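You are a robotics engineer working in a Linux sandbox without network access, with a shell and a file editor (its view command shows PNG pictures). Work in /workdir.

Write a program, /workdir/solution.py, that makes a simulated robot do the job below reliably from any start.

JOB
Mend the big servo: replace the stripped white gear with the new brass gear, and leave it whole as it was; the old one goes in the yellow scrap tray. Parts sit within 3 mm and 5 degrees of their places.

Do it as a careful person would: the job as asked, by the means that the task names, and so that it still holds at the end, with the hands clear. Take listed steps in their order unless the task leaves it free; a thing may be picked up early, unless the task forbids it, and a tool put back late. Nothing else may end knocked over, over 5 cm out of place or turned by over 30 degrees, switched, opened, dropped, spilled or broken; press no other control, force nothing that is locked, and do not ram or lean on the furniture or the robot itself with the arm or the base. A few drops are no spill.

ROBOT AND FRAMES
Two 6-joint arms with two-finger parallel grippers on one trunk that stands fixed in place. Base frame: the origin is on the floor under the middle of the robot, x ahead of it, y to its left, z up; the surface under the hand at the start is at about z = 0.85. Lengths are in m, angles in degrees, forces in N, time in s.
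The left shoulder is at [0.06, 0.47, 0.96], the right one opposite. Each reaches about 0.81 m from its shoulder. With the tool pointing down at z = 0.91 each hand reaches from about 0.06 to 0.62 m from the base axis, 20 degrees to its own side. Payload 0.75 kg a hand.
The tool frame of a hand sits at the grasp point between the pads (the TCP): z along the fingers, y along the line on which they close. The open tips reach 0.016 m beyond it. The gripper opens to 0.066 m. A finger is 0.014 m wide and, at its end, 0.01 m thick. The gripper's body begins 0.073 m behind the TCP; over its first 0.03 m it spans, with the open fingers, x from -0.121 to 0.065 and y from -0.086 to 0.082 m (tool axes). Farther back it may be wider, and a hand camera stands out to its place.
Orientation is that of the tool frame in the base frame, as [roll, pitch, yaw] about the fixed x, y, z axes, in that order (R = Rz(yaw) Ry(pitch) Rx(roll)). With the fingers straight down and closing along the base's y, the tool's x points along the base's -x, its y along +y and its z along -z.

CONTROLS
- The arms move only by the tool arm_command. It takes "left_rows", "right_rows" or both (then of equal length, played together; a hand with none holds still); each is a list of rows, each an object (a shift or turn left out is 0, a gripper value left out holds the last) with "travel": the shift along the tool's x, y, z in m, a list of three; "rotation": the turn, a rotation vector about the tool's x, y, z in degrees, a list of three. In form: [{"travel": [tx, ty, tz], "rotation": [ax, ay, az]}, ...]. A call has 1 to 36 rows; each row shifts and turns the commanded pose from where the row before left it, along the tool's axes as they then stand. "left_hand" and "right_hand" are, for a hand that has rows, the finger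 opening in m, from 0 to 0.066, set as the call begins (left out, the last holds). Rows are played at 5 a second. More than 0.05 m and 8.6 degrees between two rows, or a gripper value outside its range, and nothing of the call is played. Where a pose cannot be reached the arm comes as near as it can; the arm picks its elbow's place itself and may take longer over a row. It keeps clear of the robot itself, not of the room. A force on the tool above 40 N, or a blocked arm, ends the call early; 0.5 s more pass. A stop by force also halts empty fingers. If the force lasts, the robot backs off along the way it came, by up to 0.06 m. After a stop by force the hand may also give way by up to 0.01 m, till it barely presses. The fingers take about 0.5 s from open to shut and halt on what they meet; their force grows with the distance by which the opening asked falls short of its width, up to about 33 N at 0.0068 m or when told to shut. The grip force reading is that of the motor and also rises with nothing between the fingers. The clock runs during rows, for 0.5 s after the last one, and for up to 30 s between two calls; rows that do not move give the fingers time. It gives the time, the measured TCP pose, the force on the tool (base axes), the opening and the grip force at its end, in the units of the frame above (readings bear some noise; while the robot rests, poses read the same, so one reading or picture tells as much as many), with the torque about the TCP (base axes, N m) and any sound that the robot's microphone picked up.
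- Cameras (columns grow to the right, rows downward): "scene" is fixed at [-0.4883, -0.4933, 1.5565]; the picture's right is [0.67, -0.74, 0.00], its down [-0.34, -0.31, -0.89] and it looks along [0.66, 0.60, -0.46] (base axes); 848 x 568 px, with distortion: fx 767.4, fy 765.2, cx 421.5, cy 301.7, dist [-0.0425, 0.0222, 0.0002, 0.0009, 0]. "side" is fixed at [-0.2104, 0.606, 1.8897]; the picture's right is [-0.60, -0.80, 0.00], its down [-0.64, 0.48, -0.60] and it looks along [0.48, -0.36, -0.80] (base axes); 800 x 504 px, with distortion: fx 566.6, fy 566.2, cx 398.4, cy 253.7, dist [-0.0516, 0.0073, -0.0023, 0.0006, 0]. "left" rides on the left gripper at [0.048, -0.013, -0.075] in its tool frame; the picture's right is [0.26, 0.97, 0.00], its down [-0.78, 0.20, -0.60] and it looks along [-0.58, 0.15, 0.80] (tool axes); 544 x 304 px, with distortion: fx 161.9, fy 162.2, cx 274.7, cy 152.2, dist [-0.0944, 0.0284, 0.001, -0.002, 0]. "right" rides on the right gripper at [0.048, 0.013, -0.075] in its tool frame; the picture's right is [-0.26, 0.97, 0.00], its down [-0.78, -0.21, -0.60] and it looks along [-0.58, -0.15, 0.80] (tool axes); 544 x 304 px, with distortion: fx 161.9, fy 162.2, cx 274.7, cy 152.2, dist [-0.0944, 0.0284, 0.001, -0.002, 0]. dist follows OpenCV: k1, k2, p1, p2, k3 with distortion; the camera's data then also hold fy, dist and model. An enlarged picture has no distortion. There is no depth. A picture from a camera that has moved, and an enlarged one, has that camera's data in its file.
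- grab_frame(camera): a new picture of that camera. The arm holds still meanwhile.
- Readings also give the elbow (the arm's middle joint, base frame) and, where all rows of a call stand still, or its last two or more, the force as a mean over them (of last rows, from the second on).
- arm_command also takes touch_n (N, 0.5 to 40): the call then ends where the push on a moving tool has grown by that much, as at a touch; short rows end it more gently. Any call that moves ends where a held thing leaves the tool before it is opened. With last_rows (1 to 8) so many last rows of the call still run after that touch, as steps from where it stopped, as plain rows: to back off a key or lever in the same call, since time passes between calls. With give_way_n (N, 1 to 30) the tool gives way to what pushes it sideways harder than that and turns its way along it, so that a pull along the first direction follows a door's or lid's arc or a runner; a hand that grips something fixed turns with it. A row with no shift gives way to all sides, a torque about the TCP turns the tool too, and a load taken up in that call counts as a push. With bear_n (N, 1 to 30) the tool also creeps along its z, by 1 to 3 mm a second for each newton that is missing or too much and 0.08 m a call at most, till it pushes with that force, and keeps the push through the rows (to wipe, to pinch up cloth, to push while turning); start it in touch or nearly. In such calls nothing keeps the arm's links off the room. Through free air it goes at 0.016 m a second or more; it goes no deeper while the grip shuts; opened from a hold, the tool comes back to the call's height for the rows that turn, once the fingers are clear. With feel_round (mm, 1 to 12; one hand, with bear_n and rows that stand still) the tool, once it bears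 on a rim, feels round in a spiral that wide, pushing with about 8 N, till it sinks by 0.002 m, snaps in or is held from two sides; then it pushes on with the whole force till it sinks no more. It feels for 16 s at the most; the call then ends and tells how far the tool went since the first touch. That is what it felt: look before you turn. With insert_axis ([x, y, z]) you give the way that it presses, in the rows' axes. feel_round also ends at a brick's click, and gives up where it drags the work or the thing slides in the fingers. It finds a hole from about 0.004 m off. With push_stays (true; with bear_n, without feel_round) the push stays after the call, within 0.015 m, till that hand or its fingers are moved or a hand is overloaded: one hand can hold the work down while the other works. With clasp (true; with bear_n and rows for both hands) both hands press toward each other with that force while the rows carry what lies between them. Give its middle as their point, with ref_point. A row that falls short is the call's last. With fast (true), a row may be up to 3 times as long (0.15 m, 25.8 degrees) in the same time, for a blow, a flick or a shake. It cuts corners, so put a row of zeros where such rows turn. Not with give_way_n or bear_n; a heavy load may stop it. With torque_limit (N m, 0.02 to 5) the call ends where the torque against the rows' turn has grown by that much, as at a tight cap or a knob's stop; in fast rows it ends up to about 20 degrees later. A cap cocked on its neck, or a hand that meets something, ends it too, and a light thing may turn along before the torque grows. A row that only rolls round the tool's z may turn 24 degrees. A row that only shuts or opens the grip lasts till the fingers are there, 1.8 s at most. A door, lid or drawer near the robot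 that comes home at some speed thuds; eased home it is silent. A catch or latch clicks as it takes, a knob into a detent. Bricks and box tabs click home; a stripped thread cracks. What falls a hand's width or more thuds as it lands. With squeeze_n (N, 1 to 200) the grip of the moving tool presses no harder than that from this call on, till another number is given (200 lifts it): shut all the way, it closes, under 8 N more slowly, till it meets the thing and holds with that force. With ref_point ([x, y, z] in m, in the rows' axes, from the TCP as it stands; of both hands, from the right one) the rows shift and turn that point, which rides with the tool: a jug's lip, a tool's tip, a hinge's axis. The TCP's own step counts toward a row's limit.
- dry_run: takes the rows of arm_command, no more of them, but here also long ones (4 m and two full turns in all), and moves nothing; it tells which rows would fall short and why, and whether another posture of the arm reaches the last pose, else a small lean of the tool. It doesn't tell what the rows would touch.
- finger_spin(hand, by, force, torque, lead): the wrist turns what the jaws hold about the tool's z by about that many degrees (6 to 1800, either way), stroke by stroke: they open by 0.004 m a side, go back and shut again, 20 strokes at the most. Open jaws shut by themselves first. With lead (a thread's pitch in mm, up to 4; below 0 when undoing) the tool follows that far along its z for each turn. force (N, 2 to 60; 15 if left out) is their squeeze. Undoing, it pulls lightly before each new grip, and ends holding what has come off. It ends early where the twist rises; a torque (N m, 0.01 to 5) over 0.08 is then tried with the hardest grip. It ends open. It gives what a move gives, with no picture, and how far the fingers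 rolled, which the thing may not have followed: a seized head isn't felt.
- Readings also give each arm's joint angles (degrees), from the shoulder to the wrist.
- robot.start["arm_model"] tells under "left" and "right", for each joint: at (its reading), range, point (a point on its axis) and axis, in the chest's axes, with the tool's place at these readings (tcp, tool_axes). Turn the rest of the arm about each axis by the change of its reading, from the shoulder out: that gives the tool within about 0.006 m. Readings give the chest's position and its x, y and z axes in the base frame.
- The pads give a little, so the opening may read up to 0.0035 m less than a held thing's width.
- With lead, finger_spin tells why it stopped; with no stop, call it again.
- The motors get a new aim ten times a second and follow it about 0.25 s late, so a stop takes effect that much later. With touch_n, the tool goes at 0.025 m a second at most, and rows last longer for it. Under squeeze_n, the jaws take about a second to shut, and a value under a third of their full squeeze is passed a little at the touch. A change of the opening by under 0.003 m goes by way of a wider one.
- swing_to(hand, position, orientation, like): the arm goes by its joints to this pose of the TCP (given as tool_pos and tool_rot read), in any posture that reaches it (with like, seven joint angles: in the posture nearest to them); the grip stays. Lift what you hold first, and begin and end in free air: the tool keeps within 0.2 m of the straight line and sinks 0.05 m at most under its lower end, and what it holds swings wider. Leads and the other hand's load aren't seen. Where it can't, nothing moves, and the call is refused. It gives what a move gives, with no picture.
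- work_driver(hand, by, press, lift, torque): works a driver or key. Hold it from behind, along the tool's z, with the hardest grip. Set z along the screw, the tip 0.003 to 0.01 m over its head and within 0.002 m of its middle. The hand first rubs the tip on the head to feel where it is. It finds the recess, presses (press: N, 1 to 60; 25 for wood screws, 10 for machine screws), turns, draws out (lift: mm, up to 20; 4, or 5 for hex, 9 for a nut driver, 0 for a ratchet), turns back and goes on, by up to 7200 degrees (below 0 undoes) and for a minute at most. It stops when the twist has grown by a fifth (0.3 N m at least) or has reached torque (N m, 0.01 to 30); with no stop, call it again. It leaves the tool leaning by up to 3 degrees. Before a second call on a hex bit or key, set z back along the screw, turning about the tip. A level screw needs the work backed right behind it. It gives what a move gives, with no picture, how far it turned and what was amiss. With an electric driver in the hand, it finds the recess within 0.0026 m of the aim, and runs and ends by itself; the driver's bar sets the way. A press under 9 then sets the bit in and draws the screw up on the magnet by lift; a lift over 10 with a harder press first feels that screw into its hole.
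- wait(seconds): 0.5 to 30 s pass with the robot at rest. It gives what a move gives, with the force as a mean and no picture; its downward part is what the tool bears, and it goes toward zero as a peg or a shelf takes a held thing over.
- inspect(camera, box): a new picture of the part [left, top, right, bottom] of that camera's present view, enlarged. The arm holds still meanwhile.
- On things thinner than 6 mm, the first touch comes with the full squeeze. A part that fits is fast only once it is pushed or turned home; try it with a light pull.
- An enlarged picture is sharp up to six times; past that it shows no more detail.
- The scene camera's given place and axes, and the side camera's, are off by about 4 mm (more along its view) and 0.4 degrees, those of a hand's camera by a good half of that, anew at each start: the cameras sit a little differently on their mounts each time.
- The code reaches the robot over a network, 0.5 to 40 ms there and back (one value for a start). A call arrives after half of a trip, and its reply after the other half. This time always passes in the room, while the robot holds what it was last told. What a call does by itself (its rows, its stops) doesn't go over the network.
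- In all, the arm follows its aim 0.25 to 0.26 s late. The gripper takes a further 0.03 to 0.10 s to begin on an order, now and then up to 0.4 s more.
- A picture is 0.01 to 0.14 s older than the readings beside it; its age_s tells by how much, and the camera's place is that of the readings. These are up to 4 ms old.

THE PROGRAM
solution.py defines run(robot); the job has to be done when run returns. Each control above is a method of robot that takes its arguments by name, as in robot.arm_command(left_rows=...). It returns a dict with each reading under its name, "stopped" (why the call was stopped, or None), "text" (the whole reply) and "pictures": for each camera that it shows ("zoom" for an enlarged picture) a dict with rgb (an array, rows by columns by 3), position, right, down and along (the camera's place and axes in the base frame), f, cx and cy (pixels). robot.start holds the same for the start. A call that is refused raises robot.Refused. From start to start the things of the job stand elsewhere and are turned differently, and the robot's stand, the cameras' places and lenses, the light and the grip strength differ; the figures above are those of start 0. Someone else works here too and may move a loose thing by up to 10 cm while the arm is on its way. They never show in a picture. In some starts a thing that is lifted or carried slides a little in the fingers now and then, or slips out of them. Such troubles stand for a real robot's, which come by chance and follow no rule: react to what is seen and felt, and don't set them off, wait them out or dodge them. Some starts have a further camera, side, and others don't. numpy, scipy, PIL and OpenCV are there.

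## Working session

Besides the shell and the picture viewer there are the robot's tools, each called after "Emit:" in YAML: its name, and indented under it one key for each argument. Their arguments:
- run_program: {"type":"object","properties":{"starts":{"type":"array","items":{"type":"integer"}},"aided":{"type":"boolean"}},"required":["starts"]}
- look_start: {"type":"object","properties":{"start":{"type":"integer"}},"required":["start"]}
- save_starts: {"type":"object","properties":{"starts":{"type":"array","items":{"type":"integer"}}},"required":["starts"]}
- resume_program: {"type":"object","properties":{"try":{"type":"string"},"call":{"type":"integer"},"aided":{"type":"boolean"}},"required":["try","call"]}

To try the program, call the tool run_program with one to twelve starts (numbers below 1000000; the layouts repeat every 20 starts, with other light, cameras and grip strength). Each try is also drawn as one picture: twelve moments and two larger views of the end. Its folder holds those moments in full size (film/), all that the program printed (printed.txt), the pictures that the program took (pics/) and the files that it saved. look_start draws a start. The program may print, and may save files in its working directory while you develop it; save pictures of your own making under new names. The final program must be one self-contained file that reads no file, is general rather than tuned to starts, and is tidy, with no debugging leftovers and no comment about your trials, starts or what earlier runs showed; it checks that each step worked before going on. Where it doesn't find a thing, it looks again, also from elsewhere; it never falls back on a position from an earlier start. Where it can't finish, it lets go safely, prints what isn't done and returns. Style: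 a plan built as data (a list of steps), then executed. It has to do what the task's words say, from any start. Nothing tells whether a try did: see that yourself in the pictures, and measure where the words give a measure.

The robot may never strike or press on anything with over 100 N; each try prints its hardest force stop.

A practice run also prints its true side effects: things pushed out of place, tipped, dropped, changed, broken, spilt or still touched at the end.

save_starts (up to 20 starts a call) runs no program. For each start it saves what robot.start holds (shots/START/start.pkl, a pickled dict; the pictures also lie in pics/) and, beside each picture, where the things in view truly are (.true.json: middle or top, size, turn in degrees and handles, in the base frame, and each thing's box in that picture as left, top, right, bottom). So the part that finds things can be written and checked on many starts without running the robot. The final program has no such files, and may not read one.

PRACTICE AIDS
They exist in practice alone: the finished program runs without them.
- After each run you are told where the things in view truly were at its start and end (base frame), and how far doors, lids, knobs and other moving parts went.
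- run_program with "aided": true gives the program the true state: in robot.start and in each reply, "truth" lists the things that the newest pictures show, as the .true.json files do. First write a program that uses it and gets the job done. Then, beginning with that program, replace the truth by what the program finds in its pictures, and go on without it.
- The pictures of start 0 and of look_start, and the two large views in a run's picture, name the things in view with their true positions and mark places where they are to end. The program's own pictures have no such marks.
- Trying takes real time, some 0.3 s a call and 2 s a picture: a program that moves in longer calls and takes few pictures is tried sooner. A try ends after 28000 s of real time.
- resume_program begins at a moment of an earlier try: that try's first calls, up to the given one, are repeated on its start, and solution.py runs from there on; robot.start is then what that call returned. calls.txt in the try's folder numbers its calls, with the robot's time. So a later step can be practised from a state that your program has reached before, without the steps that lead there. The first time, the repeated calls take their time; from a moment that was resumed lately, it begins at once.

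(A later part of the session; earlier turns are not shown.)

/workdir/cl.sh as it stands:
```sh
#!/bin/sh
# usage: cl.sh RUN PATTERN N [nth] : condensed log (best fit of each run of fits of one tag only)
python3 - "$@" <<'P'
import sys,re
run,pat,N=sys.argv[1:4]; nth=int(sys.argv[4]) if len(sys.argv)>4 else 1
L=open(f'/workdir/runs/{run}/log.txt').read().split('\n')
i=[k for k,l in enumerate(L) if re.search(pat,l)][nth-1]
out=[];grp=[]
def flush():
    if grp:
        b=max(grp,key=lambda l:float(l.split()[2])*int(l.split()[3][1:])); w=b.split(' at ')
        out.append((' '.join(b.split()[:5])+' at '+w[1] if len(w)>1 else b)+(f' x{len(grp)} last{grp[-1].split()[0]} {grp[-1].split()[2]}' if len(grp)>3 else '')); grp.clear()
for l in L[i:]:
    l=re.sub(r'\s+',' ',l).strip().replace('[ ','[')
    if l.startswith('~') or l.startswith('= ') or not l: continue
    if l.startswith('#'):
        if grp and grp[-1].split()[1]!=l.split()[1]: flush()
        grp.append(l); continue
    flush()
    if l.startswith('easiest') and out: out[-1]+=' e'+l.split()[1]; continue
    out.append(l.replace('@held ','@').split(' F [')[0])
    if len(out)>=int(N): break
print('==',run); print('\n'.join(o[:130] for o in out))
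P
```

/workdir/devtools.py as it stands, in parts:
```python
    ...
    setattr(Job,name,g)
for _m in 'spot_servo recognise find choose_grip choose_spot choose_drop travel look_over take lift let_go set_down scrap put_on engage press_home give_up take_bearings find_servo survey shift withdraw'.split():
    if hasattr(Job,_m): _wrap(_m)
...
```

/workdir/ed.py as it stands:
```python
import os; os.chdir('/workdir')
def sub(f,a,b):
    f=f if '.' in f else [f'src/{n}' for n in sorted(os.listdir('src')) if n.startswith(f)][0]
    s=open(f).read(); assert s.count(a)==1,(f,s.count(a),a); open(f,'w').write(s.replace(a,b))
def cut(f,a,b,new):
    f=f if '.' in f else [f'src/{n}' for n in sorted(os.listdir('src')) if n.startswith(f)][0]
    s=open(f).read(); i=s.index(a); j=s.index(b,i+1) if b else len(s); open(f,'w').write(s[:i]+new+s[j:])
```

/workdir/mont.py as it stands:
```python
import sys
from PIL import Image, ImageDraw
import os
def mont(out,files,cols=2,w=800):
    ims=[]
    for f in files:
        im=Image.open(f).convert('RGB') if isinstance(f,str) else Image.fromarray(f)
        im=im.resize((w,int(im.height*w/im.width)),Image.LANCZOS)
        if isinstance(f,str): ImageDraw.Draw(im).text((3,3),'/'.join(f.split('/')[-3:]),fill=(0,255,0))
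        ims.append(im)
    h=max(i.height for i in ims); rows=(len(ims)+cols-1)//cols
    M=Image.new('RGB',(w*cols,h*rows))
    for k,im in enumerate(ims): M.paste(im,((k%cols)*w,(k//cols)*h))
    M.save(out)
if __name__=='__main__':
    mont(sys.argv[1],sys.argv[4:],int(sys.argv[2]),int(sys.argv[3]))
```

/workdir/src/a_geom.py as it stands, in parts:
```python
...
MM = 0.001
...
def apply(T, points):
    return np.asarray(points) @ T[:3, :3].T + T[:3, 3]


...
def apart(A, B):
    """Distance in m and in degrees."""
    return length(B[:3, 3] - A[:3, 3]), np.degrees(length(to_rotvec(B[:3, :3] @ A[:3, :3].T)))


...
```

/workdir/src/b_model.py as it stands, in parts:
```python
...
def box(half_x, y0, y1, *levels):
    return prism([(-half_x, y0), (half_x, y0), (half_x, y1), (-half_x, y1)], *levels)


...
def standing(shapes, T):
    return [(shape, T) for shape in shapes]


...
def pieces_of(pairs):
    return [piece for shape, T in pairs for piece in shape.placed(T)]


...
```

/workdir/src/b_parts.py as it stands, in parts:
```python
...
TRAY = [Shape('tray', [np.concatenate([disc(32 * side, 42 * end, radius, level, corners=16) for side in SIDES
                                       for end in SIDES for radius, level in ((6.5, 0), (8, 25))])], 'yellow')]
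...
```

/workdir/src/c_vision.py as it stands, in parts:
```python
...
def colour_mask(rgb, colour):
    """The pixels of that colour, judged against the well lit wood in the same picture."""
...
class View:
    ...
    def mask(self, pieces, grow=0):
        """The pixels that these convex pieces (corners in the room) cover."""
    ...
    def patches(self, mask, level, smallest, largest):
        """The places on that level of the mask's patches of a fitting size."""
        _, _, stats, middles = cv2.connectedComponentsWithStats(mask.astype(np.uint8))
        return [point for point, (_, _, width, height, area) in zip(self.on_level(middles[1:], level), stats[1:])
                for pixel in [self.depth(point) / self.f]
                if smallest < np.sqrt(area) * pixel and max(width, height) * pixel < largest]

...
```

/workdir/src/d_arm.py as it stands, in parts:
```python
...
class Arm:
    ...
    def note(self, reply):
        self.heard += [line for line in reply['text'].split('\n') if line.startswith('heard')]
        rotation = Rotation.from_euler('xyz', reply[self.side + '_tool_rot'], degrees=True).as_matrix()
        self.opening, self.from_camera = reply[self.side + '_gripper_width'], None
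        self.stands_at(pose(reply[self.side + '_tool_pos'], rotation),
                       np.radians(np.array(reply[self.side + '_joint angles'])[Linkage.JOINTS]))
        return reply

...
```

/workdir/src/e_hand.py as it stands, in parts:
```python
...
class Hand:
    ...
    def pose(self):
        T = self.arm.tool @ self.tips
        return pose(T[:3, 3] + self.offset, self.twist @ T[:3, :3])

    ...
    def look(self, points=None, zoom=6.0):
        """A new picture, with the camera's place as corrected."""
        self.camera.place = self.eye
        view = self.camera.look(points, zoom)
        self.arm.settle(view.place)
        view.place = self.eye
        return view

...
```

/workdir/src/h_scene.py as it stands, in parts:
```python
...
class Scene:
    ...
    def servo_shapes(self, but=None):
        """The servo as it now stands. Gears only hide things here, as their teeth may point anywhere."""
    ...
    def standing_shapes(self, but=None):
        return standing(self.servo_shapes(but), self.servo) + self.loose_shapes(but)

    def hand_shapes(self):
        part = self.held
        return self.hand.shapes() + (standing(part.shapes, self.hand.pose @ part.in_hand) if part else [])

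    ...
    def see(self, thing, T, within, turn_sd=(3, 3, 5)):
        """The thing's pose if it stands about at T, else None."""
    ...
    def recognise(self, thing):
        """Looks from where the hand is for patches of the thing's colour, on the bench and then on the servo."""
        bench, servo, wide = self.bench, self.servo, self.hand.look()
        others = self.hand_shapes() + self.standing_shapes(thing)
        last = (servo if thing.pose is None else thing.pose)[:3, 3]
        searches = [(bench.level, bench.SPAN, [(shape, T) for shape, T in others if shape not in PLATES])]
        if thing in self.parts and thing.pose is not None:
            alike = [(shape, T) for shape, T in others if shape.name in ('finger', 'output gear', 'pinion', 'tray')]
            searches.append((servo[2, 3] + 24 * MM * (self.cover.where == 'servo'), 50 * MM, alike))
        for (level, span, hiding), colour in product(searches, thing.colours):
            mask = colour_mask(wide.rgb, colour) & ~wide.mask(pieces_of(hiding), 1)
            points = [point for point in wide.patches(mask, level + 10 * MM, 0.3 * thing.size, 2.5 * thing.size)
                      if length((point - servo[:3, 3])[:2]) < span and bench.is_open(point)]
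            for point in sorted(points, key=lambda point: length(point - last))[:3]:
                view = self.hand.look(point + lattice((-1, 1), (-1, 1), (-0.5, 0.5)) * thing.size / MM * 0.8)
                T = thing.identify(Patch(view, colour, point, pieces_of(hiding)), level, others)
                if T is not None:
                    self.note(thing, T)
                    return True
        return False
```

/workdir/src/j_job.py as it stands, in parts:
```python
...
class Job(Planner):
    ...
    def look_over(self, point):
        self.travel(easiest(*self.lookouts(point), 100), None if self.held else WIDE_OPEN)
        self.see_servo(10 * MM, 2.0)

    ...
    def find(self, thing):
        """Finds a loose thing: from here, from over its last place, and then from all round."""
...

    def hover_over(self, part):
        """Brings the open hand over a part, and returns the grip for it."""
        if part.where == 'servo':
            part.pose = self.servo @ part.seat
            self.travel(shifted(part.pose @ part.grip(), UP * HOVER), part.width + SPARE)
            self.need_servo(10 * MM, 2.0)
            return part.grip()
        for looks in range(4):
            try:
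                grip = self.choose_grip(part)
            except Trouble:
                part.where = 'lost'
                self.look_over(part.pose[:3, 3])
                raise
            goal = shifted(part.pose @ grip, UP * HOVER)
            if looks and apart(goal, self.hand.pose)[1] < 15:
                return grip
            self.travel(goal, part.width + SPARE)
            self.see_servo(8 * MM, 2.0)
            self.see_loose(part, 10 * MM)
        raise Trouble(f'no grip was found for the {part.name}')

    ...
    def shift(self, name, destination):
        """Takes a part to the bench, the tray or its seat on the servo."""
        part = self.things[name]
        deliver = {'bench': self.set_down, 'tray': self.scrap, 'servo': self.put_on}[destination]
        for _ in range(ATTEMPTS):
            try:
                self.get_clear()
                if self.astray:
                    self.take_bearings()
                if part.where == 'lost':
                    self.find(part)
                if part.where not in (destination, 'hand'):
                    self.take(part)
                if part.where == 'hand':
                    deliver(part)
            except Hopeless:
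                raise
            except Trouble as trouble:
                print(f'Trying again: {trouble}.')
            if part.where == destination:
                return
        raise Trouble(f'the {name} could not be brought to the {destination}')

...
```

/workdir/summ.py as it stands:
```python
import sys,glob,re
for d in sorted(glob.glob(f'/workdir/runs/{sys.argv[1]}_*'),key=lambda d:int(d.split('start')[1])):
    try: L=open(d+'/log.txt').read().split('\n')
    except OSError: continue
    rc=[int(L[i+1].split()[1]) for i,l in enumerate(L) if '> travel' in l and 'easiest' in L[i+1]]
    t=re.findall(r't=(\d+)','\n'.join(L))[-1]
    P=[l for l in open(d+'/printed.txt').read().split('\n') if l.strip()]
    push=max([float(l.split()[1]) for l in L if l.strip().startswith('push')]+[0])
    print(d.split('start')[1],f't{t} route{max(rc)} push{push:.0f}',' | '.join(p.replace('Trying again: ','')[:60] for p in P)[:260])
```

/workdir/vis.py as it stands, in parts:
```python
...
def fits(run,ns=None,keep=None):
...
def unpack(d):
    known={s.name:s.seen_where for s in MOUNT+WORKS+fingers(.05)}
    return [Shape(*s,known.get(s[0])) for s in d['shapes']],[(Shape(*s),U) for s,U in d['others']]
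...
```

```bash
cd /workdir; python3 summ.py 036; grep -n "TRUE\|HEARD\|TROUBLE" runs/036_start213/log.txt | cut -c1-110; ./cl.sh 036_start213 "> set_down cover" 75
```

```text
165 t301 route64 push11 The servo is mended.
171 t348 route45 push11 The servo is mended.
193 t355 route888 push0 the horn is not where it was last seen. | The servo is mended.
206 t321 route44 push0 The servo is mended.
211 t320 route47 push10 The servo is mended.
212 t309 route142 push12 The servo is mended.
213 t342 route198 push0 the brass gear has left the fingers. | Stopped: the brass gear was not found. Not done: fit the bra
214 t310 route43 push13 The servo is mended.
215 t356 route153 push10 The servo is mended.
216 t323 route36 push0 The servo is mended.
1: TRUE black gear cover [  0.0   0.0  12.0] yaw -90.0 tilt 0
2: TRUE red servo horn [  0.0 -19.0  34.0] yaw -90.0 tilt 0
3: TRUE yellow scrap tray [ -10.0 -230.0  -38.0] yaw -90.0 tilt 0
4: TRUE aa battery [  65.0 -420.0  -43.0] yaw -77.0 tilt 0
5: TRUE big servo leaflet [  15.0  392.0   83.0] yaw -90.0 tilt 0
10:   TRUE new brass gear [ -24.0 -130.0  -42.0] yaw 19.0 tilt 0
19:   TRUE wire cutters handle [247.0   4.0 -44.0] yaw None tilt None
20:   TRUE wire cutters [248.0 -28.0 -45.0] yaw -21.0 tilt 0
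28:   TRUE camera tripod [400.0 -18.0 215.0] yaw -39.0 tilt 0
67:   TRUE servo connector [436.0  31.0 -48.0] yaw 9.0 tilt 0
69:   HEARD heard: pop
98:   TRUE red servo horn [-85.0 -92.0 -42.0] yaw -89.0 tilt 0
117:    HEARD heard: pop
126:   TRUE stripped white gear [ 0.0  1.0  8.0] yaw -90.0 tilt 0
145:   TRUE black gear cover [-77.0  20.0 -38.0] yaw -89.0 tilt 0
181:   TRUE plywood sheet [ 358.0 -373.0  -49.0] yaw -74.0 tilt 0
197:   TRUE stripped white gear [  -8.0 -212.0  -33.0] yaw -145.0 tilt 90
230:   TRUE black gear cover [-95.0  23.0 -38.0] yaw -74.0 tilt 0
233:   TROUBLE the brass gear has left the fingers
236:    TRUE new brass gear [-54.0  26.0 -42.0] yaw 115.0 tilt 180
237:    TRUE black gear cover [-186.0   -3.0 -851.0] yaw 136.0 tilt 80
243:    TRUE black gear cover [ -64.0 -106.0 -881.0] yaw -89.0 tilt 90
392:    TRUE circuit board [255.0 450.0 -44.0] yaw -103.0 tilt 0
440:   TROUBLE the brass gear was not found
441:  TROUBLE the brass gear was not found
== 036_start213
> set_down cover t=95
> choose_spot cover t=95 e14
> travel [-75.0 8.3 -3.2] h-90 l10 t=95 e10
#31 servo 0.98 n88 h0/s31 d [-0.7 0.7 3.6] [-0.0 -1.0 -0.5]
#32 cover 0.78 n339 h34/s34 at [-74.7 17.9 -11.8] [-4.0 0.1 0.6]
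@cover w37.3 grip [0.1 -0.1 -2.7] [-0.1 -3.2 0.0] off [-74.7 17.9 -11.8] [-4.0 0.1 0.6]
> let_go cover bench t=104
TRUE black gear cover [-77.0 20.0 -38.0] yaw -89.0 tilt 0
#33 cover 0.97 n450 h31/s32 at [-74.9 18.9 -51.4] [-0.7 0.1 -0.1]
> shift white gear tray t=109
> take white gear t=109
> travel [0.0 -0.6 52.6] h90 l-20 0.0408 t=109 e35
#35 servo 0.94 n270 h0/s36 d [-1.0 0.5 0.8] [0.3 -0.3 -0.5]
#37 white 0.70 n187 h10/s13 at [0.5 1.2 0.9] [-0.5 -0.4 0.1]
@white gear w24.9 grip [0.6 -0.3 2.0] [0.4 0.5 -0.5] off [0.5 0.1 0.6] [-0.5 -0.4 0.1]
> lift white gear t=128
#38 white 0.60 n201 h30/s13 at [-0.4 6.3 47.7] [-0.2 -0.3 0.1]
@white gear w24.9 grip [0.7 -0.3 1.8] [0.3 0.3 -0.4] off [-0.4 5.2 47.4] [-0.2 -0.3 0.1]
> scrap white gear t=138
> choose_drop white gear t=138 e31
> travel [-8.7 -234.8 41.7] h121 l-50 t=138 e24
TRUE plywood sheet [358.0 -373.0 -49.0] yaw -74.0 tilt 0
#41 white 0.53 n153 h26/s13 at [-9.5 -238.7 48.2] [-30.3 -8.7 30.9]
@white gear w24.9 grip [0.4 -0.1 2.4] [0.2 0.4 -0.0] off [-9.5 -239.8 47.9] [-30.3 -8.7 30.9]
#44 tray 1.00 n206 h0/s49 at [-19.5 -241.2 -52.1] [-0.8 -1.6 1.9]
> choose_drop white gear t=144 e36
> let_go white gear lost 0.01 t=151
TRUE stripped white gear [-8.0 -212.0 -33.0] yaw -145.0 tilt 90
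> shift brass gear servo t=156
> take brass gear t=156
> choose_grip brass gear t=156 e6
> travel [-21.7 -134.8 2.7] h127 l-30 0.0415 t=156 e5
#46 servo 0.84 n257 h0/s22 d [-5.3 -4.9 1.3] [-1.3 -1.3 0.0]
#47 brass 0.95 n255 h20/s13 at [-24.1 -132.0 -49.1] [-0.2 0.5 37.1]
> choose_grip brass gear t=160 e6
#49 brass 0.96 n340 h29/s13 at [-25.0 -129.6 -49.9] [-0.0 0.8 24.4]
@brass gear w25.8 grip [-1.7 -0.2 -0.1] [-0.1 -10.3 -0.1] off [-24.8 -131.2 -50.2] [-0.1 0.7 24.4]
> lift brass gear t=198
#52 brass 0.75 n167 h23/s11 at [-24.6 -128.2 -27.2] [0.8 1.2 24.3]
@brass gear w25.8 grip [-1.7 -0.3 -0.0] [0.0 -10.2 -0.1] off [-24.6 -129.3 -27.5] [0.8 1.2 24.3]
> put_on brass gear t=200
> travel [-0.3 2.8 56.2] h90 l-30 t=200 e11
TRUE black gear cover [-95.0 23.0 -38.0] yaw -74.0 tilt 0
#54 servo 0.96 n223 h0/s35 d [1.3 4.9 -4.2] [1.4 2.0 -0.1]
@brass gear w0.0 grip [-1.7 -0.3 -0.0] [0.0 -10.2 -0.1] off [-3.8 2.6 50.3] [-1.3 -2.0 0.3]
TROUBLE the brass gear has left the fingers
> find brass gear t=204
> recognise brass gear t=204
TRUE new brass gear [-54.0 26.0 -42.0] yaw 115.0 tilt 180
TRUE black gear cover [-186.0 -3.0 -851.0] yaw 136.0 tilt 80
> look_over [0.5 0.1 1.0] t=204 e2
> travel [-94.8 15.7 144.1] h179 l-10 0.066 t=204 e20
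TRUE black gear cover [-64.0 -106.0 -881.0] yaw -89.0 tilt 90
#56 servo 0.88 n245 h0/s45 d [8.9 -6.7 14.2] [-1.8 -3.1 1.9]
> recognise brass gear t=210
> look_over [0.6 0.1 1.0] t=210 e4
> travel [-27.1 15.0 125.3] h179 l-20 0.066 t=210 e4
#57 servo 0.95 n344 h0/s46 d [-1.8 -2.9 3.6] [-0.2 0.8 -0.5]
> recognise brass gear t=216
#79 brass 0.42 n53 h0/s12 at [-41.2 31.4 -36.4] [89.9 -60.5 -51.9] x24 last#81 0.36
> look_over [0.5 0.2 1.0] t=216 e2
> travel [-93.8 115.7 144.1] h179 l-10 0.066 t=216 e6
#82 servo 0.83 n162 h0/s45 d [2.5 4.1 -4.0] [0.5 -0.5 -0.2]
> recognise brass gear t=230
> look_over [0.4 0.1 1.0] t=230 e2
> travel [-194.8 16.7 144.1] h179 l-10 0.066 t=230 e7
#83 servo 0.86 n186 h0/s45 d [2.9 -3.5 1.5] [-1.3 -1.9 0.1]
> recognise brass gear t=233
> look_over [0.5 -0.0 1.0] t=233 e5
> travel [-120.7 -52.5 125.3] h164 l-20 0.066 t=233 e6
#84 servo 0.90 n212 h0/s46 d [-3.5 -1.8 4.3] [0.3 0.7 0.2]
> recognise brass gear t=236
#85 brass 0.73 n67 h0/s13 at [-28.9 -173.7 -47.9] [58.6 5.7 -9.3] x18 last#102 0.43
> look_over [0.6 0.1 0.9] t=236 e4
> travel [6.7 11.0 125.3] h179 l-20 0.066 t=236
```

View /workdir/runs/036_start213/film.png

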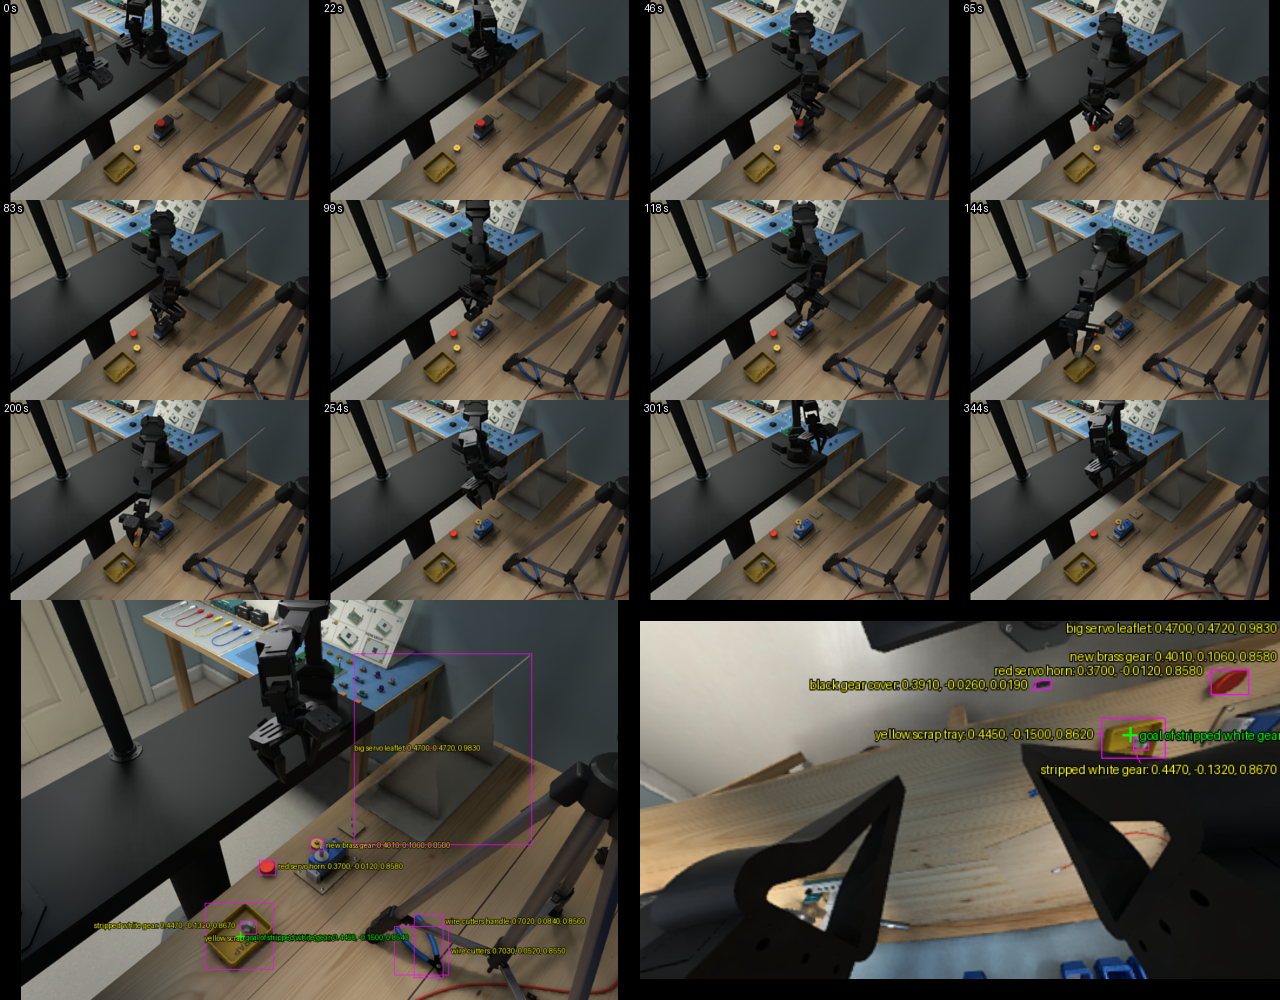

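```bash
cd /workdir && ./cl.sh 036_start193 "> take horn" 40 2; grep -n "TRUE" runs/036_start193/log.txt | tail -6;  grep -A1 "> travel" runs/036_start21[25]/log.txt | grep -B1 "easiest 1[0-9][0-9] " | cut -c1-130
```

```text
== 036_start193
> take horn t=264
> choose_grip horn t=264 e25
> travel [-74.9 69.3 2.1] h-180 l10 0.0465 t=264 e26
TRUE red servo horn [-79.0 132.0 -42.0] yaw 176.0 tilt 0
#102 servo 0.85 n143 h0/s32 d [0.1 -4.6 -0.3] [0.2 0.4 -0.8]
TRUE red servo horn [-79.0 143.0 -42.0] yaw 176.0 tilt 0
#110 horn 0.20 n30 h-6/s11 at [-47.1 58.7 -50.7] [-3.6 5.7 -62.0] x8 last#110 0.20
TROUBLE the horn is not where it was last seen
> find horn t=271
> recognise horn t=271
#111 horn 1.00 n194 h72/s15 at [-79.5 144.9 -50.0] [-0.6 -0.0 -94.5]
> take horn t=271
> choose_grip horn t=271 e50
> travel [-78.5 146.4 2.4] h56 l19 0.0465 t=271 e30
#113 servo 0.21 n73 h0/s39 d [34.2 -6.0 -8.3] [-2.7 -13.3 5.3]
#114 horn 1.00 n232 h72/s15 at [-81.2 141.4 -41.6] [-1.8 0.7 144.4]
> choose_grip horn t=295 e10
#116 horn 0.98 n313 h86/s15 at [-82.0 140.7 -49.2] [-1.0 0.7 143.9]
@horn w30.2 grip [0.5 -0.1 1.1] [-0.1 9.8 0.5] off [-81.9 160.4 -76.1] [-1.1 0.4 144.3]
> lift horn t=314
#118 horn 0.90 n246 h80/s15 at [-83.8 141.3 -19.0] [-0.8 0.5 144.3] x4 last#121 0.60
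@horn w30.2 grip [0.6 -0.2 1.0] [0.1 9.8 0.6] off [-83.8 160.3 -45.5] [-0.8 0.5 144.3]
> put_on horn t=316
> travel [0.2 -20.6 54.2] h-91 l20 t=316 e888
#122 servo 0.94 n313 h0/s48 d [-3.2 3.1 -12.5] [0.2 0.2 1.2]
#123 horn 0.92 n261 h84/s15 at [2.8 -22.3 53.0] [0.2 -0.6 -1.9]
@horn w30.2 grip [0.6 -0.2 0.9] [-0.3 9.9 0.5] off [2.8 -3.3 26.5] [0.2 -0.6 -1.9]
#124 servo 0.88 n392 h0/s45 d [-0.6 0.2 0.4] [0.0 0.0 -0.1]
#125 horn 0.92 n262 h84/s15 at [0.5 -19.5 39.4] [0.1 -0.3 -0.1]
@horn w30.2 grip [0.6 -0.2 1.0] [-0.3 9.8 0.5] off [0.5 -0.5 12.9] [0.1 -0.3 -0.1]
> engage horn [0.0 0.0 0.0] t=327
#126 servo 0.89 n377 h0/s45 d [-0.2 0.1 -0.1] [0.0 0.0 -0.1]
#127 horn 0.92 n262 h84/s15 at [-0.7 -19.6 38.3] [-0.0 -0.1 0.1]
@horn w30.2 grip [0.6 -0.2 1.0] [-0.4 9.8 0.6] off [-0.7 -0.6 11.8] [-0.0 -0.1 0.1]
#128 servo 0.89 n377 h0/s45 d [0.3 -0.1 0.1] [0.0 0.0 -0.1]
#129 horn 0.92 n262 h84/s15 at [-0.8 -19.4 36.0] [0.0 -0.2 0.0]
@horn w30.2 grip [0.6 -0.1 1.0] [-0.5 9.8 0.5] off [-0.8 -0.4 9.5] [0.0 -0.2 0.0]
#130 servo 0.90 n384 h0/s45 d [-0.0 0.1 0.1] [0.0 0.0 -0.1]
#131 horn 0.92 n263 h84/s15 at [-0.4 -19.2 34.7] [-0.0 -0.2 0.1]
@horn w30.2 grip [0.6 -0.1 1.0] [-0.5 9.8 0.5] off [-0.4 -0.2 8.2] [-0.0 -0.2 0.1]
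189:   TRUE stripped white gear [ -15.0 -223.0  -37.0] yaw -102.0 tilt 43
279:   TRUE new brass gear [ 0.0  1.0  8.0] yaw -5.0 tilt 0
359:   TRUE black gear cover [  0.0   0.0  12.0] yaw -89.0 tilt 0
370:   TRUE red servo horn [-79.0 132.0 -42.0] yaw 176.0 tilt 0
372:   TRUE red servo horn [-79.0 143.0 -42.0] yaw 176.0 tilt 0
471:   TRUE red servo horn [  0.0 -19.0  34.0] yaw 31.0 tilt 0
runs/036_start212/log.txt:   > travel [-0.0 13.4 57.9] h-90 l10 t=232
runs/036_start212/log.txt-    easiest 142 #6/12
--
runs/036_start215/log.txt:   > travel [  0.1 -20.2  54.9] h-90 l10 t=324
runs/036_start215/log.txt-    easiest 153 #4/12
```

```bash
cd /workdir && cp -r src src_036 && cat > /tmp/e6.py <<'E'
import sys; sys.path.insert(0,'/workdir')
from ed import *
sub('h_scene','''        """Looks from where the hand is for patches of the thing's colour, on the bench and then on the servo."""
        bench, servo, wide = self.bench, self.servo, self.hand.look()
        others = self.hand_shapes() + self.standing_shapes(thing)
''','''        """Looks from where the hand is for patches of the thing's colour, on the bench and then on the servo.

        Other loose parts are not reckoned with, as a fall may have moved them.
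        """
        bench, servo, wide = self.bench, self.servo, self.hand.look()
        others = self.hand_shapes() + standing(self.servo_shapes(thing), servo)
        if thing is not self.tray and self.tray.where == 'bench':
            others += standing(TRAY, self.tray.pose)
''')
sub('j_job','''    def hover_over(self, part):
''','''    def find_again(self, part):
        """Finds a part that has fallen or been moved, and makes sure of those that lie beside it."""
        self.find(part)
        for other in self.parts:
            if other is not part and other.where == 'bench' and apart(other.pose, part.pose)[0] < 80 * MM:
                self.look_over(other.pose[:3, 3])
                T = self.see(other, other.pose, 8 * MM)
                if T is None:
                    self.find(other)
                else:
                    self.note(other, T)

    def hover_over(self, part):
''')
sub('j_job','''                if part.where == 'lost':
                    self.find(part)
''','''                if part.where == 'lost':
                    self.find_again(part)
''')
sub('devtools.py',"give_up take_bearings","give_up take_bearings find_again")
E
python3 /tmp/e6.py && awk 'length>120' src/*.py; grep -n "white" runs/034_start203/log.txt | sed -n 8,62p | cut -c1-150 | awk 'NR%4==1'
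```

```text
181:   > recognise white gear t=149
185:    #41 white 0.35 n64 h0 d [ 2.0 -1.8 -0.7] [-1.4 -3.4  3.0] at [-0.3  9.8  2.4] [42.9 -0.6 11.4]
189:    #45 white 0.43 n75 h-2 d [ 1.7 -3.5 -1.3] [-1.6 -0.5 -4.7] at [ 1.9  9.0  0.9] [ 42.3  -3.8 -10.0]
193:    #49 white 0.31 n56 h1 d [ 0.1 -3.8 -0.3] [-6.3  3.7 -5.8] at [-2.9  7.2  1.3] [ 35.8  13.9  11.8]
197:    #53 white 0.45 n84 h-14 d [-2.2 -3.1 -3.7] [-2.6  2.1 -1.6] at [ -1.3 -11.6  10.8] [   6.1  119.8  125.1]
201:    #57 white 0.34 n60 h-14 d [-2.5 -4.8 -1.3] [-7.4  4.1 -1.1] at [-4.2 -8.3  9.0] [  26.8  104.9  121.1]
205:    #61 white 0.46 n83 h-14 d [-1.5 -4.5 -5.7] [-3.0 -0.5  1.7] at [  0.5 -13.6   9.5] [ -2.5 122.7 129.4]
209:    #65 white 0.45 n186 h0 d [  3.5  12.4  11.9] [28.5 -8.5 -5.4] at [-0.5 61.7 21.3] [ 72.6   0.4   0.2]
213:    #69 white 0.15 n35 h-15 d [-4.7  3.8  3.4] [ 0.6  4.6 -1.7] at [-10.6  57.3   9.0] [ 42.6  15.2  32.7]
217:    #73 white 0.28 n61 h-7 d [-1.2 -0.9  0.4] [ 8.5 -6.7  4.0] at [-3.8 59.7  3.9] [52.3 -6.5 -2.4]
221:    #77 white 0.22 n34 h0 d [ 2.4 -5.1  0.6] [-1.7  0.8  0.4] at [-7.8 44.8  8.9] [  19.6  115.3  118.9]
225:    #81 white 0.22 n36 h0 d [-1.0 -9.7 -2.8] [ 3.3  1.6  1.8] at [  1.1  65.8   4.2] [ 91.3 -19.1  -9.1]
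229:    #85 white 0.16 n28 h0 d [-2.2 -2.9 -2.9] [-1.9  3.1  3.8] at [  1.3  65.9  11.2] [ 86.5 -20.2 -21.2]
239:   > choose_grip white gear t=178
```

```bash
cd /workdir && cat > /tmp/tr.py <<'E'
import sys; sys.path.insert(0,'/workdir')
from vis import *
n=0;bad=[]
for f in sorted(glob.glob('/workdir/runs/03[1246]*/fits.pkl')):
    run=f.split('/')[-2]
    F=fits(run,ns=list(range(1,48)),keep=lambda d:d['tag']=='tray' and d['support']>.8)
    seen=set()
    for k,d in F.items():
        if id(d['png']) in seen or d['png'] is None: continue
        v=d['view']; sh,ot=unpack(d); T=d['T']
        hide=[(s,U) for s,U in ot]
        inside=v.mask([apply(T,box(37,-47,47,25))])&~v.mask(pieces_of(hide),3)&colour_mask(v.rgb,'white')
        n+=1
        if v.patches(inside,T[2,3]+12*MM,5*MM,60*MM): bad.append((run,k,bool(v.patches(inside,T[2,3]+12*MM,10*MM,60*MM))))
print(n,bad)
E
python3 /tmp/tr.py
```

```text
80 []
```

```bash
cd /workdir && ls && wc -l src/*.py && cat src/h_scene.py
```

```text
an.py
build.sh
cal1.py
cal2.py
cal3.py
cal4.py
cal5.py
cl.sh
cs.py
ctx.py
cv1.py
dev0.py
devdrop.py
devtools.py
ed.py
eng.py
ext.py
fs.py
hid.py
hv.py
it.py
kin.py
log.txt
mc.py
misses.py
mont.py
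off.py
pics
plot.py
pt.py
rt.py
runs
sec.sh
shots
slides.py
snap.py
solution.py
src
src_023
src_026
src_027
src_028
src_030
src_031
src_033
src_036
src_old
start0
summ.py
t.py
t_trial.py
tr.sh
v
vis.py
  108 src/a_geom.py
  106 src/b_model.py
   45 src/b_parts.py
  322 src/c_vision.py
  138 src/d_arm.py
   90 src/e_hand.py
   60 src/f_bench.py
  136 src/g_things.py
  166 src/h_scene.py
  155 src/i_choice.py
  322 src/j_job.py
 1648 total
# ---------------------------------------------------------------- knowing what stands where

class Scene:
    """The servo, the loose things and the hand, as the cameras have shown them."""

    def __init__(self, robot):
        self.robot, self.hand = robot, Hand(robot)
        self.servo, self.bench, self.astray = None, None, False
        self.parts = self.horn, self.cover, self.white, self.brass = servo_parts()
        self.tray = Thing('tray', TRAY, 'yellow', 180)
        self.things = {thing.name: thing for thing in (*self.parts, self.tray)}
        self.horn.where = self.cover.where = self.white.where = 'servo'

    @property
    def held(self):
        return next((part for part in self.parts if part.where == 'hand'), None)

    def servo_shapes(self, but=None):
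        """The servo as it now stands. Gears only hide things here, as their teeth may point anywhere."""
        seated = [part for part in self.parts if part.where == 'servo' and part is not but]
        shapes = MOUNT + ([] if self.cover in seated else WORKS) + ([] if self.horn in seated else OUTPUT_SHAFT)
        for part in seated:
            if part.snaps:
                shapes += [shape.moved(part.seat) for shape in part.shapes if shape.name != 'hole']
            elif self.cover not in seated:
                shapes += [Shape(shape.name, shape.placed(part.seat)) for shape in part.shapes if shape.solid]
        return shapes

    def loose_shapes(self, but=None):
        loose = [thing for thing in self.things.values() if thing.where in ('bench', 'askew') and thing is not but]
        return [pair for thing in loose for pair in standing(thing.shapes, thing.pose)]

    def standing_shapes(self, but=None):
        return standing(self.servo_shapes(but), self.servo) + self.loose_shapes(but)

    def hand_shapes(self):
        part = self.held
        return self.hand.shapes() + (standing(part.shapes, self.hand.pose @ part.in_hand) if part else [])

    def offset(self, part):
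        """Where the held part stands against its seat."""
        return (inverse(self.servo @ part.seat) @ self.hand.pose @ part.in_hand)[:3, 3]

    def note(self, thing, T):
        """Notes a loose thing's pose and what it lies on; on the bench, its height is that of the ground there."""
        middle, in_tray = apply(T, thing.middle), False
        if self.tray.where == 'bench' and thing is not self.tray:
            in_tray = np.all(abs(apply(inverse(self.tray.pose), middle)) < millimetres(37, 47, 35))
        on_top = thing.lowest(T) > self.servo[2, 3] - 28 * MM and length((middle - self.servo[:3, 3])[:2]) < 60 * MM
        thing.where, thing.pose = 'tray' if in_tray else 'askew' if on_top else 'bench', T
        if thing.where == 'bench':
            thing.pose = shifted(T, UP * (self.bench.at(self.bench.ground, middle) - thing.lowest(T)))

    def see_servo(self, within, turn_sd):
        """Looks at the servo and corrects the hand's pose by it; False if too little of it was made out."""
        hand, shapes, rough = self.hand, self.servo_shapes(), turn_sd > 0.5
        end = np.sign(apply(inverse(self.servo), hand.eye[:3, 3])[1] + 10 * MM)
        corners = apply(self.servo, np.concatenate([box(36, 0, 56 * end, -44), box(19, -30 * end, 0, 0, 30)]))
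        view = hand.look(np.concatenate([corners + within, corners - within]), 3)
        for wider in (1, 2.5):
            found = locate(view, shapes, self.servo, self.hand_shapes() + self.loose_shapes(), within * wider,
                           np.full(3, turn_sd * wider), 0.8 if rough else 0.0)
            near = apart(found.T, self.servo)[0] < 1.5 * within
            if found.good(0.65 if near else 0.78, 60 if rough else 30) and (found.spread > 20 * MM or not rough):
                hand.correct(found.T, self.servo)
                self.astray = False
                return True
        return False

    def need_servo(self, within, turn_sd):
        if not self.see_servo(within, turn_sd):
            self.astray = True
            raise Trouble('the servo was not made out')

    def see(self, thing, T, within, turn_sd=(3, 3, 5)):
        """The thing's pose if it stands about at T, else None."""
        corners = apply(T, thing.corners)
        view = self.hand.look(np.concatenate([corners + within, corners - within]))
        others = (self.hand.shapes() if thing is self.held else self.hand_shapes()) + self.standing_shapes(thing)
        found = thing.locate(view, T, others, within, turn_sd)
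        if thing is not self.held and found.good(0.7 * thing.support):
            found = thing.unflipped(view, found, others)
        return found.T if found.good(thing.support) else None

    def see_loose(self, thing, within):
        """Looks at a loose thing again. One that lies on the bench also tells the hand how high it is."""
        T = self.see(thing, thing.pose, within, (2.5, 2.5, 6))
        if T is None:
            T = self.see(thing, thing.pose, 2.5 * within, (8, 8, 12))
        if T is None:
            thing.where = 'lost'
            raise Trouble(f'the {thing.name} is not where it was last seen')
        self.note(thing, T)
        self.hand.correct(T, thing.pose)

    def see_held(self, part):
        """Notes how the part sits in the fingers; False if it was not made out."""
        if self.hand.arm.opening < EMPTY:
            raise Trouble(f'the {part.name} has left the fingers')
        for within, turn_sd in ((3 * MM, (3, 3, 5)), (8 * MM, (14, 14, 8))):
            T = self.see(part, self.hand.pose @ part.in_hand, within, turn_sd)
            if T is not None:
                part.in_hand = inverse(self.hand.pose) @ T
                return True
        return False

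    def see_height(self, part):
        """Looks at the servo and at the part held just over it, and tells the part's height over its seat."""
        self.need_servo(2 * MM, 0.07)
        if not self.see_held(part):
            raise Trouble(f'the {part.name} was not made out in the fingers')
        return self.offset(part)[2]

    def see_in_tray(self, part):
        tray, wide = self.tray.pose, self.hand.look()
        inside = wide.mask([apply(tray, box(37, -47, 47, 25))]) & ~wide.mask(pieces_of(self.hand.shapes()), 1)
        inside &= colour_mask(wide.rgb, part.colours[0])
        return bool(wide.patches(inside, tray[2, 3] + 12 * MM, 10 * MM, 60 * MM))

    def spot_servo(self, camera, level):
        """The servo's pose from one camera, found by its red horn and blue case; None if it is not seen."""
        def guesses(view, horn):
            poses = [pose(horn, turn('z', yaw)) @ pose(-millimetres(*SHAFT, 40)) for yaw in range(0, 360, 10)]
            masks = [view.mask([apply(T, box(19, -38, 38, 24, -40))]) for T in poses]
            blue = np.array([view.tone('blue')[mask].mean() if mask.any() else -255 for mask in masks])
            peaks = np.flatnonzero((blue >= np.roll(blue, 1)) & (blue >= np.roll(blue, -1)))
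            return [(blue[k], poses[k]) for k in sorted(peaks, key=lambda k: -blue[k])[:2]]

        wide, tilt_sd = camera.look(), 2 if camera is self.hand else 0.4
        horns = wide.patches(colour_mask(wide.rgb, 'red'), level - BENCH + 40 * MM, 14 * MM, 45 * MM)
        horns = [horn for horn in horns if horn[0] > 0.1 and length(horn - self.hand.arm.shoulder) < 0.7]
        for horn in sorted(horns, key=lambda horn: -guesses(wide, horn)[0][0])[:4]:
            near = camera.look(horn + lattice((-60, 60), (-60, 60), (0, -85)))
            for _, T in guesses(near, horn):
                found = locate(near, self.servo_shapes(), T, self.hand.shapes(), 8 * MM, (tilt_sd, tilt_sd, 6), 0.7)
                if found.good(0.65, 60):
                    return pose(found.T[:3, 3], turn('z', yaw_of(found.T)))
        return None

    def recognise(self, thing):
        """Looks from where the hand is for patches of the thing's colour, on the bench and then on the servo.

        Other loose parts are not reckoned with, as a fall may have moved them.
        """
        bench, servo, wide = self.bench, self.servo, self.hand.look()
        others = self.hand_shapes() + standing(self.servo_shapes(thing), servo)
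        if thing is not self.tray and self.tray.where == 'bench':
            others += standing(TRAY, self.tray.pose)
        last = (servo if thing.pose is None else thing.pose)[:3, 3]
        searches = [(bench.level, bench.SPAN, [(shape, T) for shape, T in others if shape not in PLATES])]
        if thing in self.parts and thing.pose is not None:
            alike = [(shape, T) for shape, T in others if shape.name in ('finger', 'output gear', 'pinion', 'tray')]
            searches.append((servo[2, 3] + 24 * MM * (self.cover.where == 'servo'), 50 * MM, alike))
        for (level, span, hiding), colour in product(searches, thing.colours):
            mask = colour_mask(wide.rgb, colour) & ~wide.mask(pieces_of(hiding), 1)
            points = [point for point in wide.patches(mask, level + 10 * MM, 0.3 * thing.size, 2.5 * thing.size)
                      if length((point - servo[:3, 3])[:2]) < span and bench.is_open(point)]
            for point in sorted(points, key=lambda point: length(point - last))[:3]:
                view = self.hand.look(point + lattice((-1, 1), (-1, 1), (-0.5, 0.5)) * thing.size / MM * 0.8)
                T = thing.identify(Patch(view, colour, point, pieces_of(hiding)), level, others)
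                if T is not None:
                    self.note(thing, T)
                    return True
        return False
```

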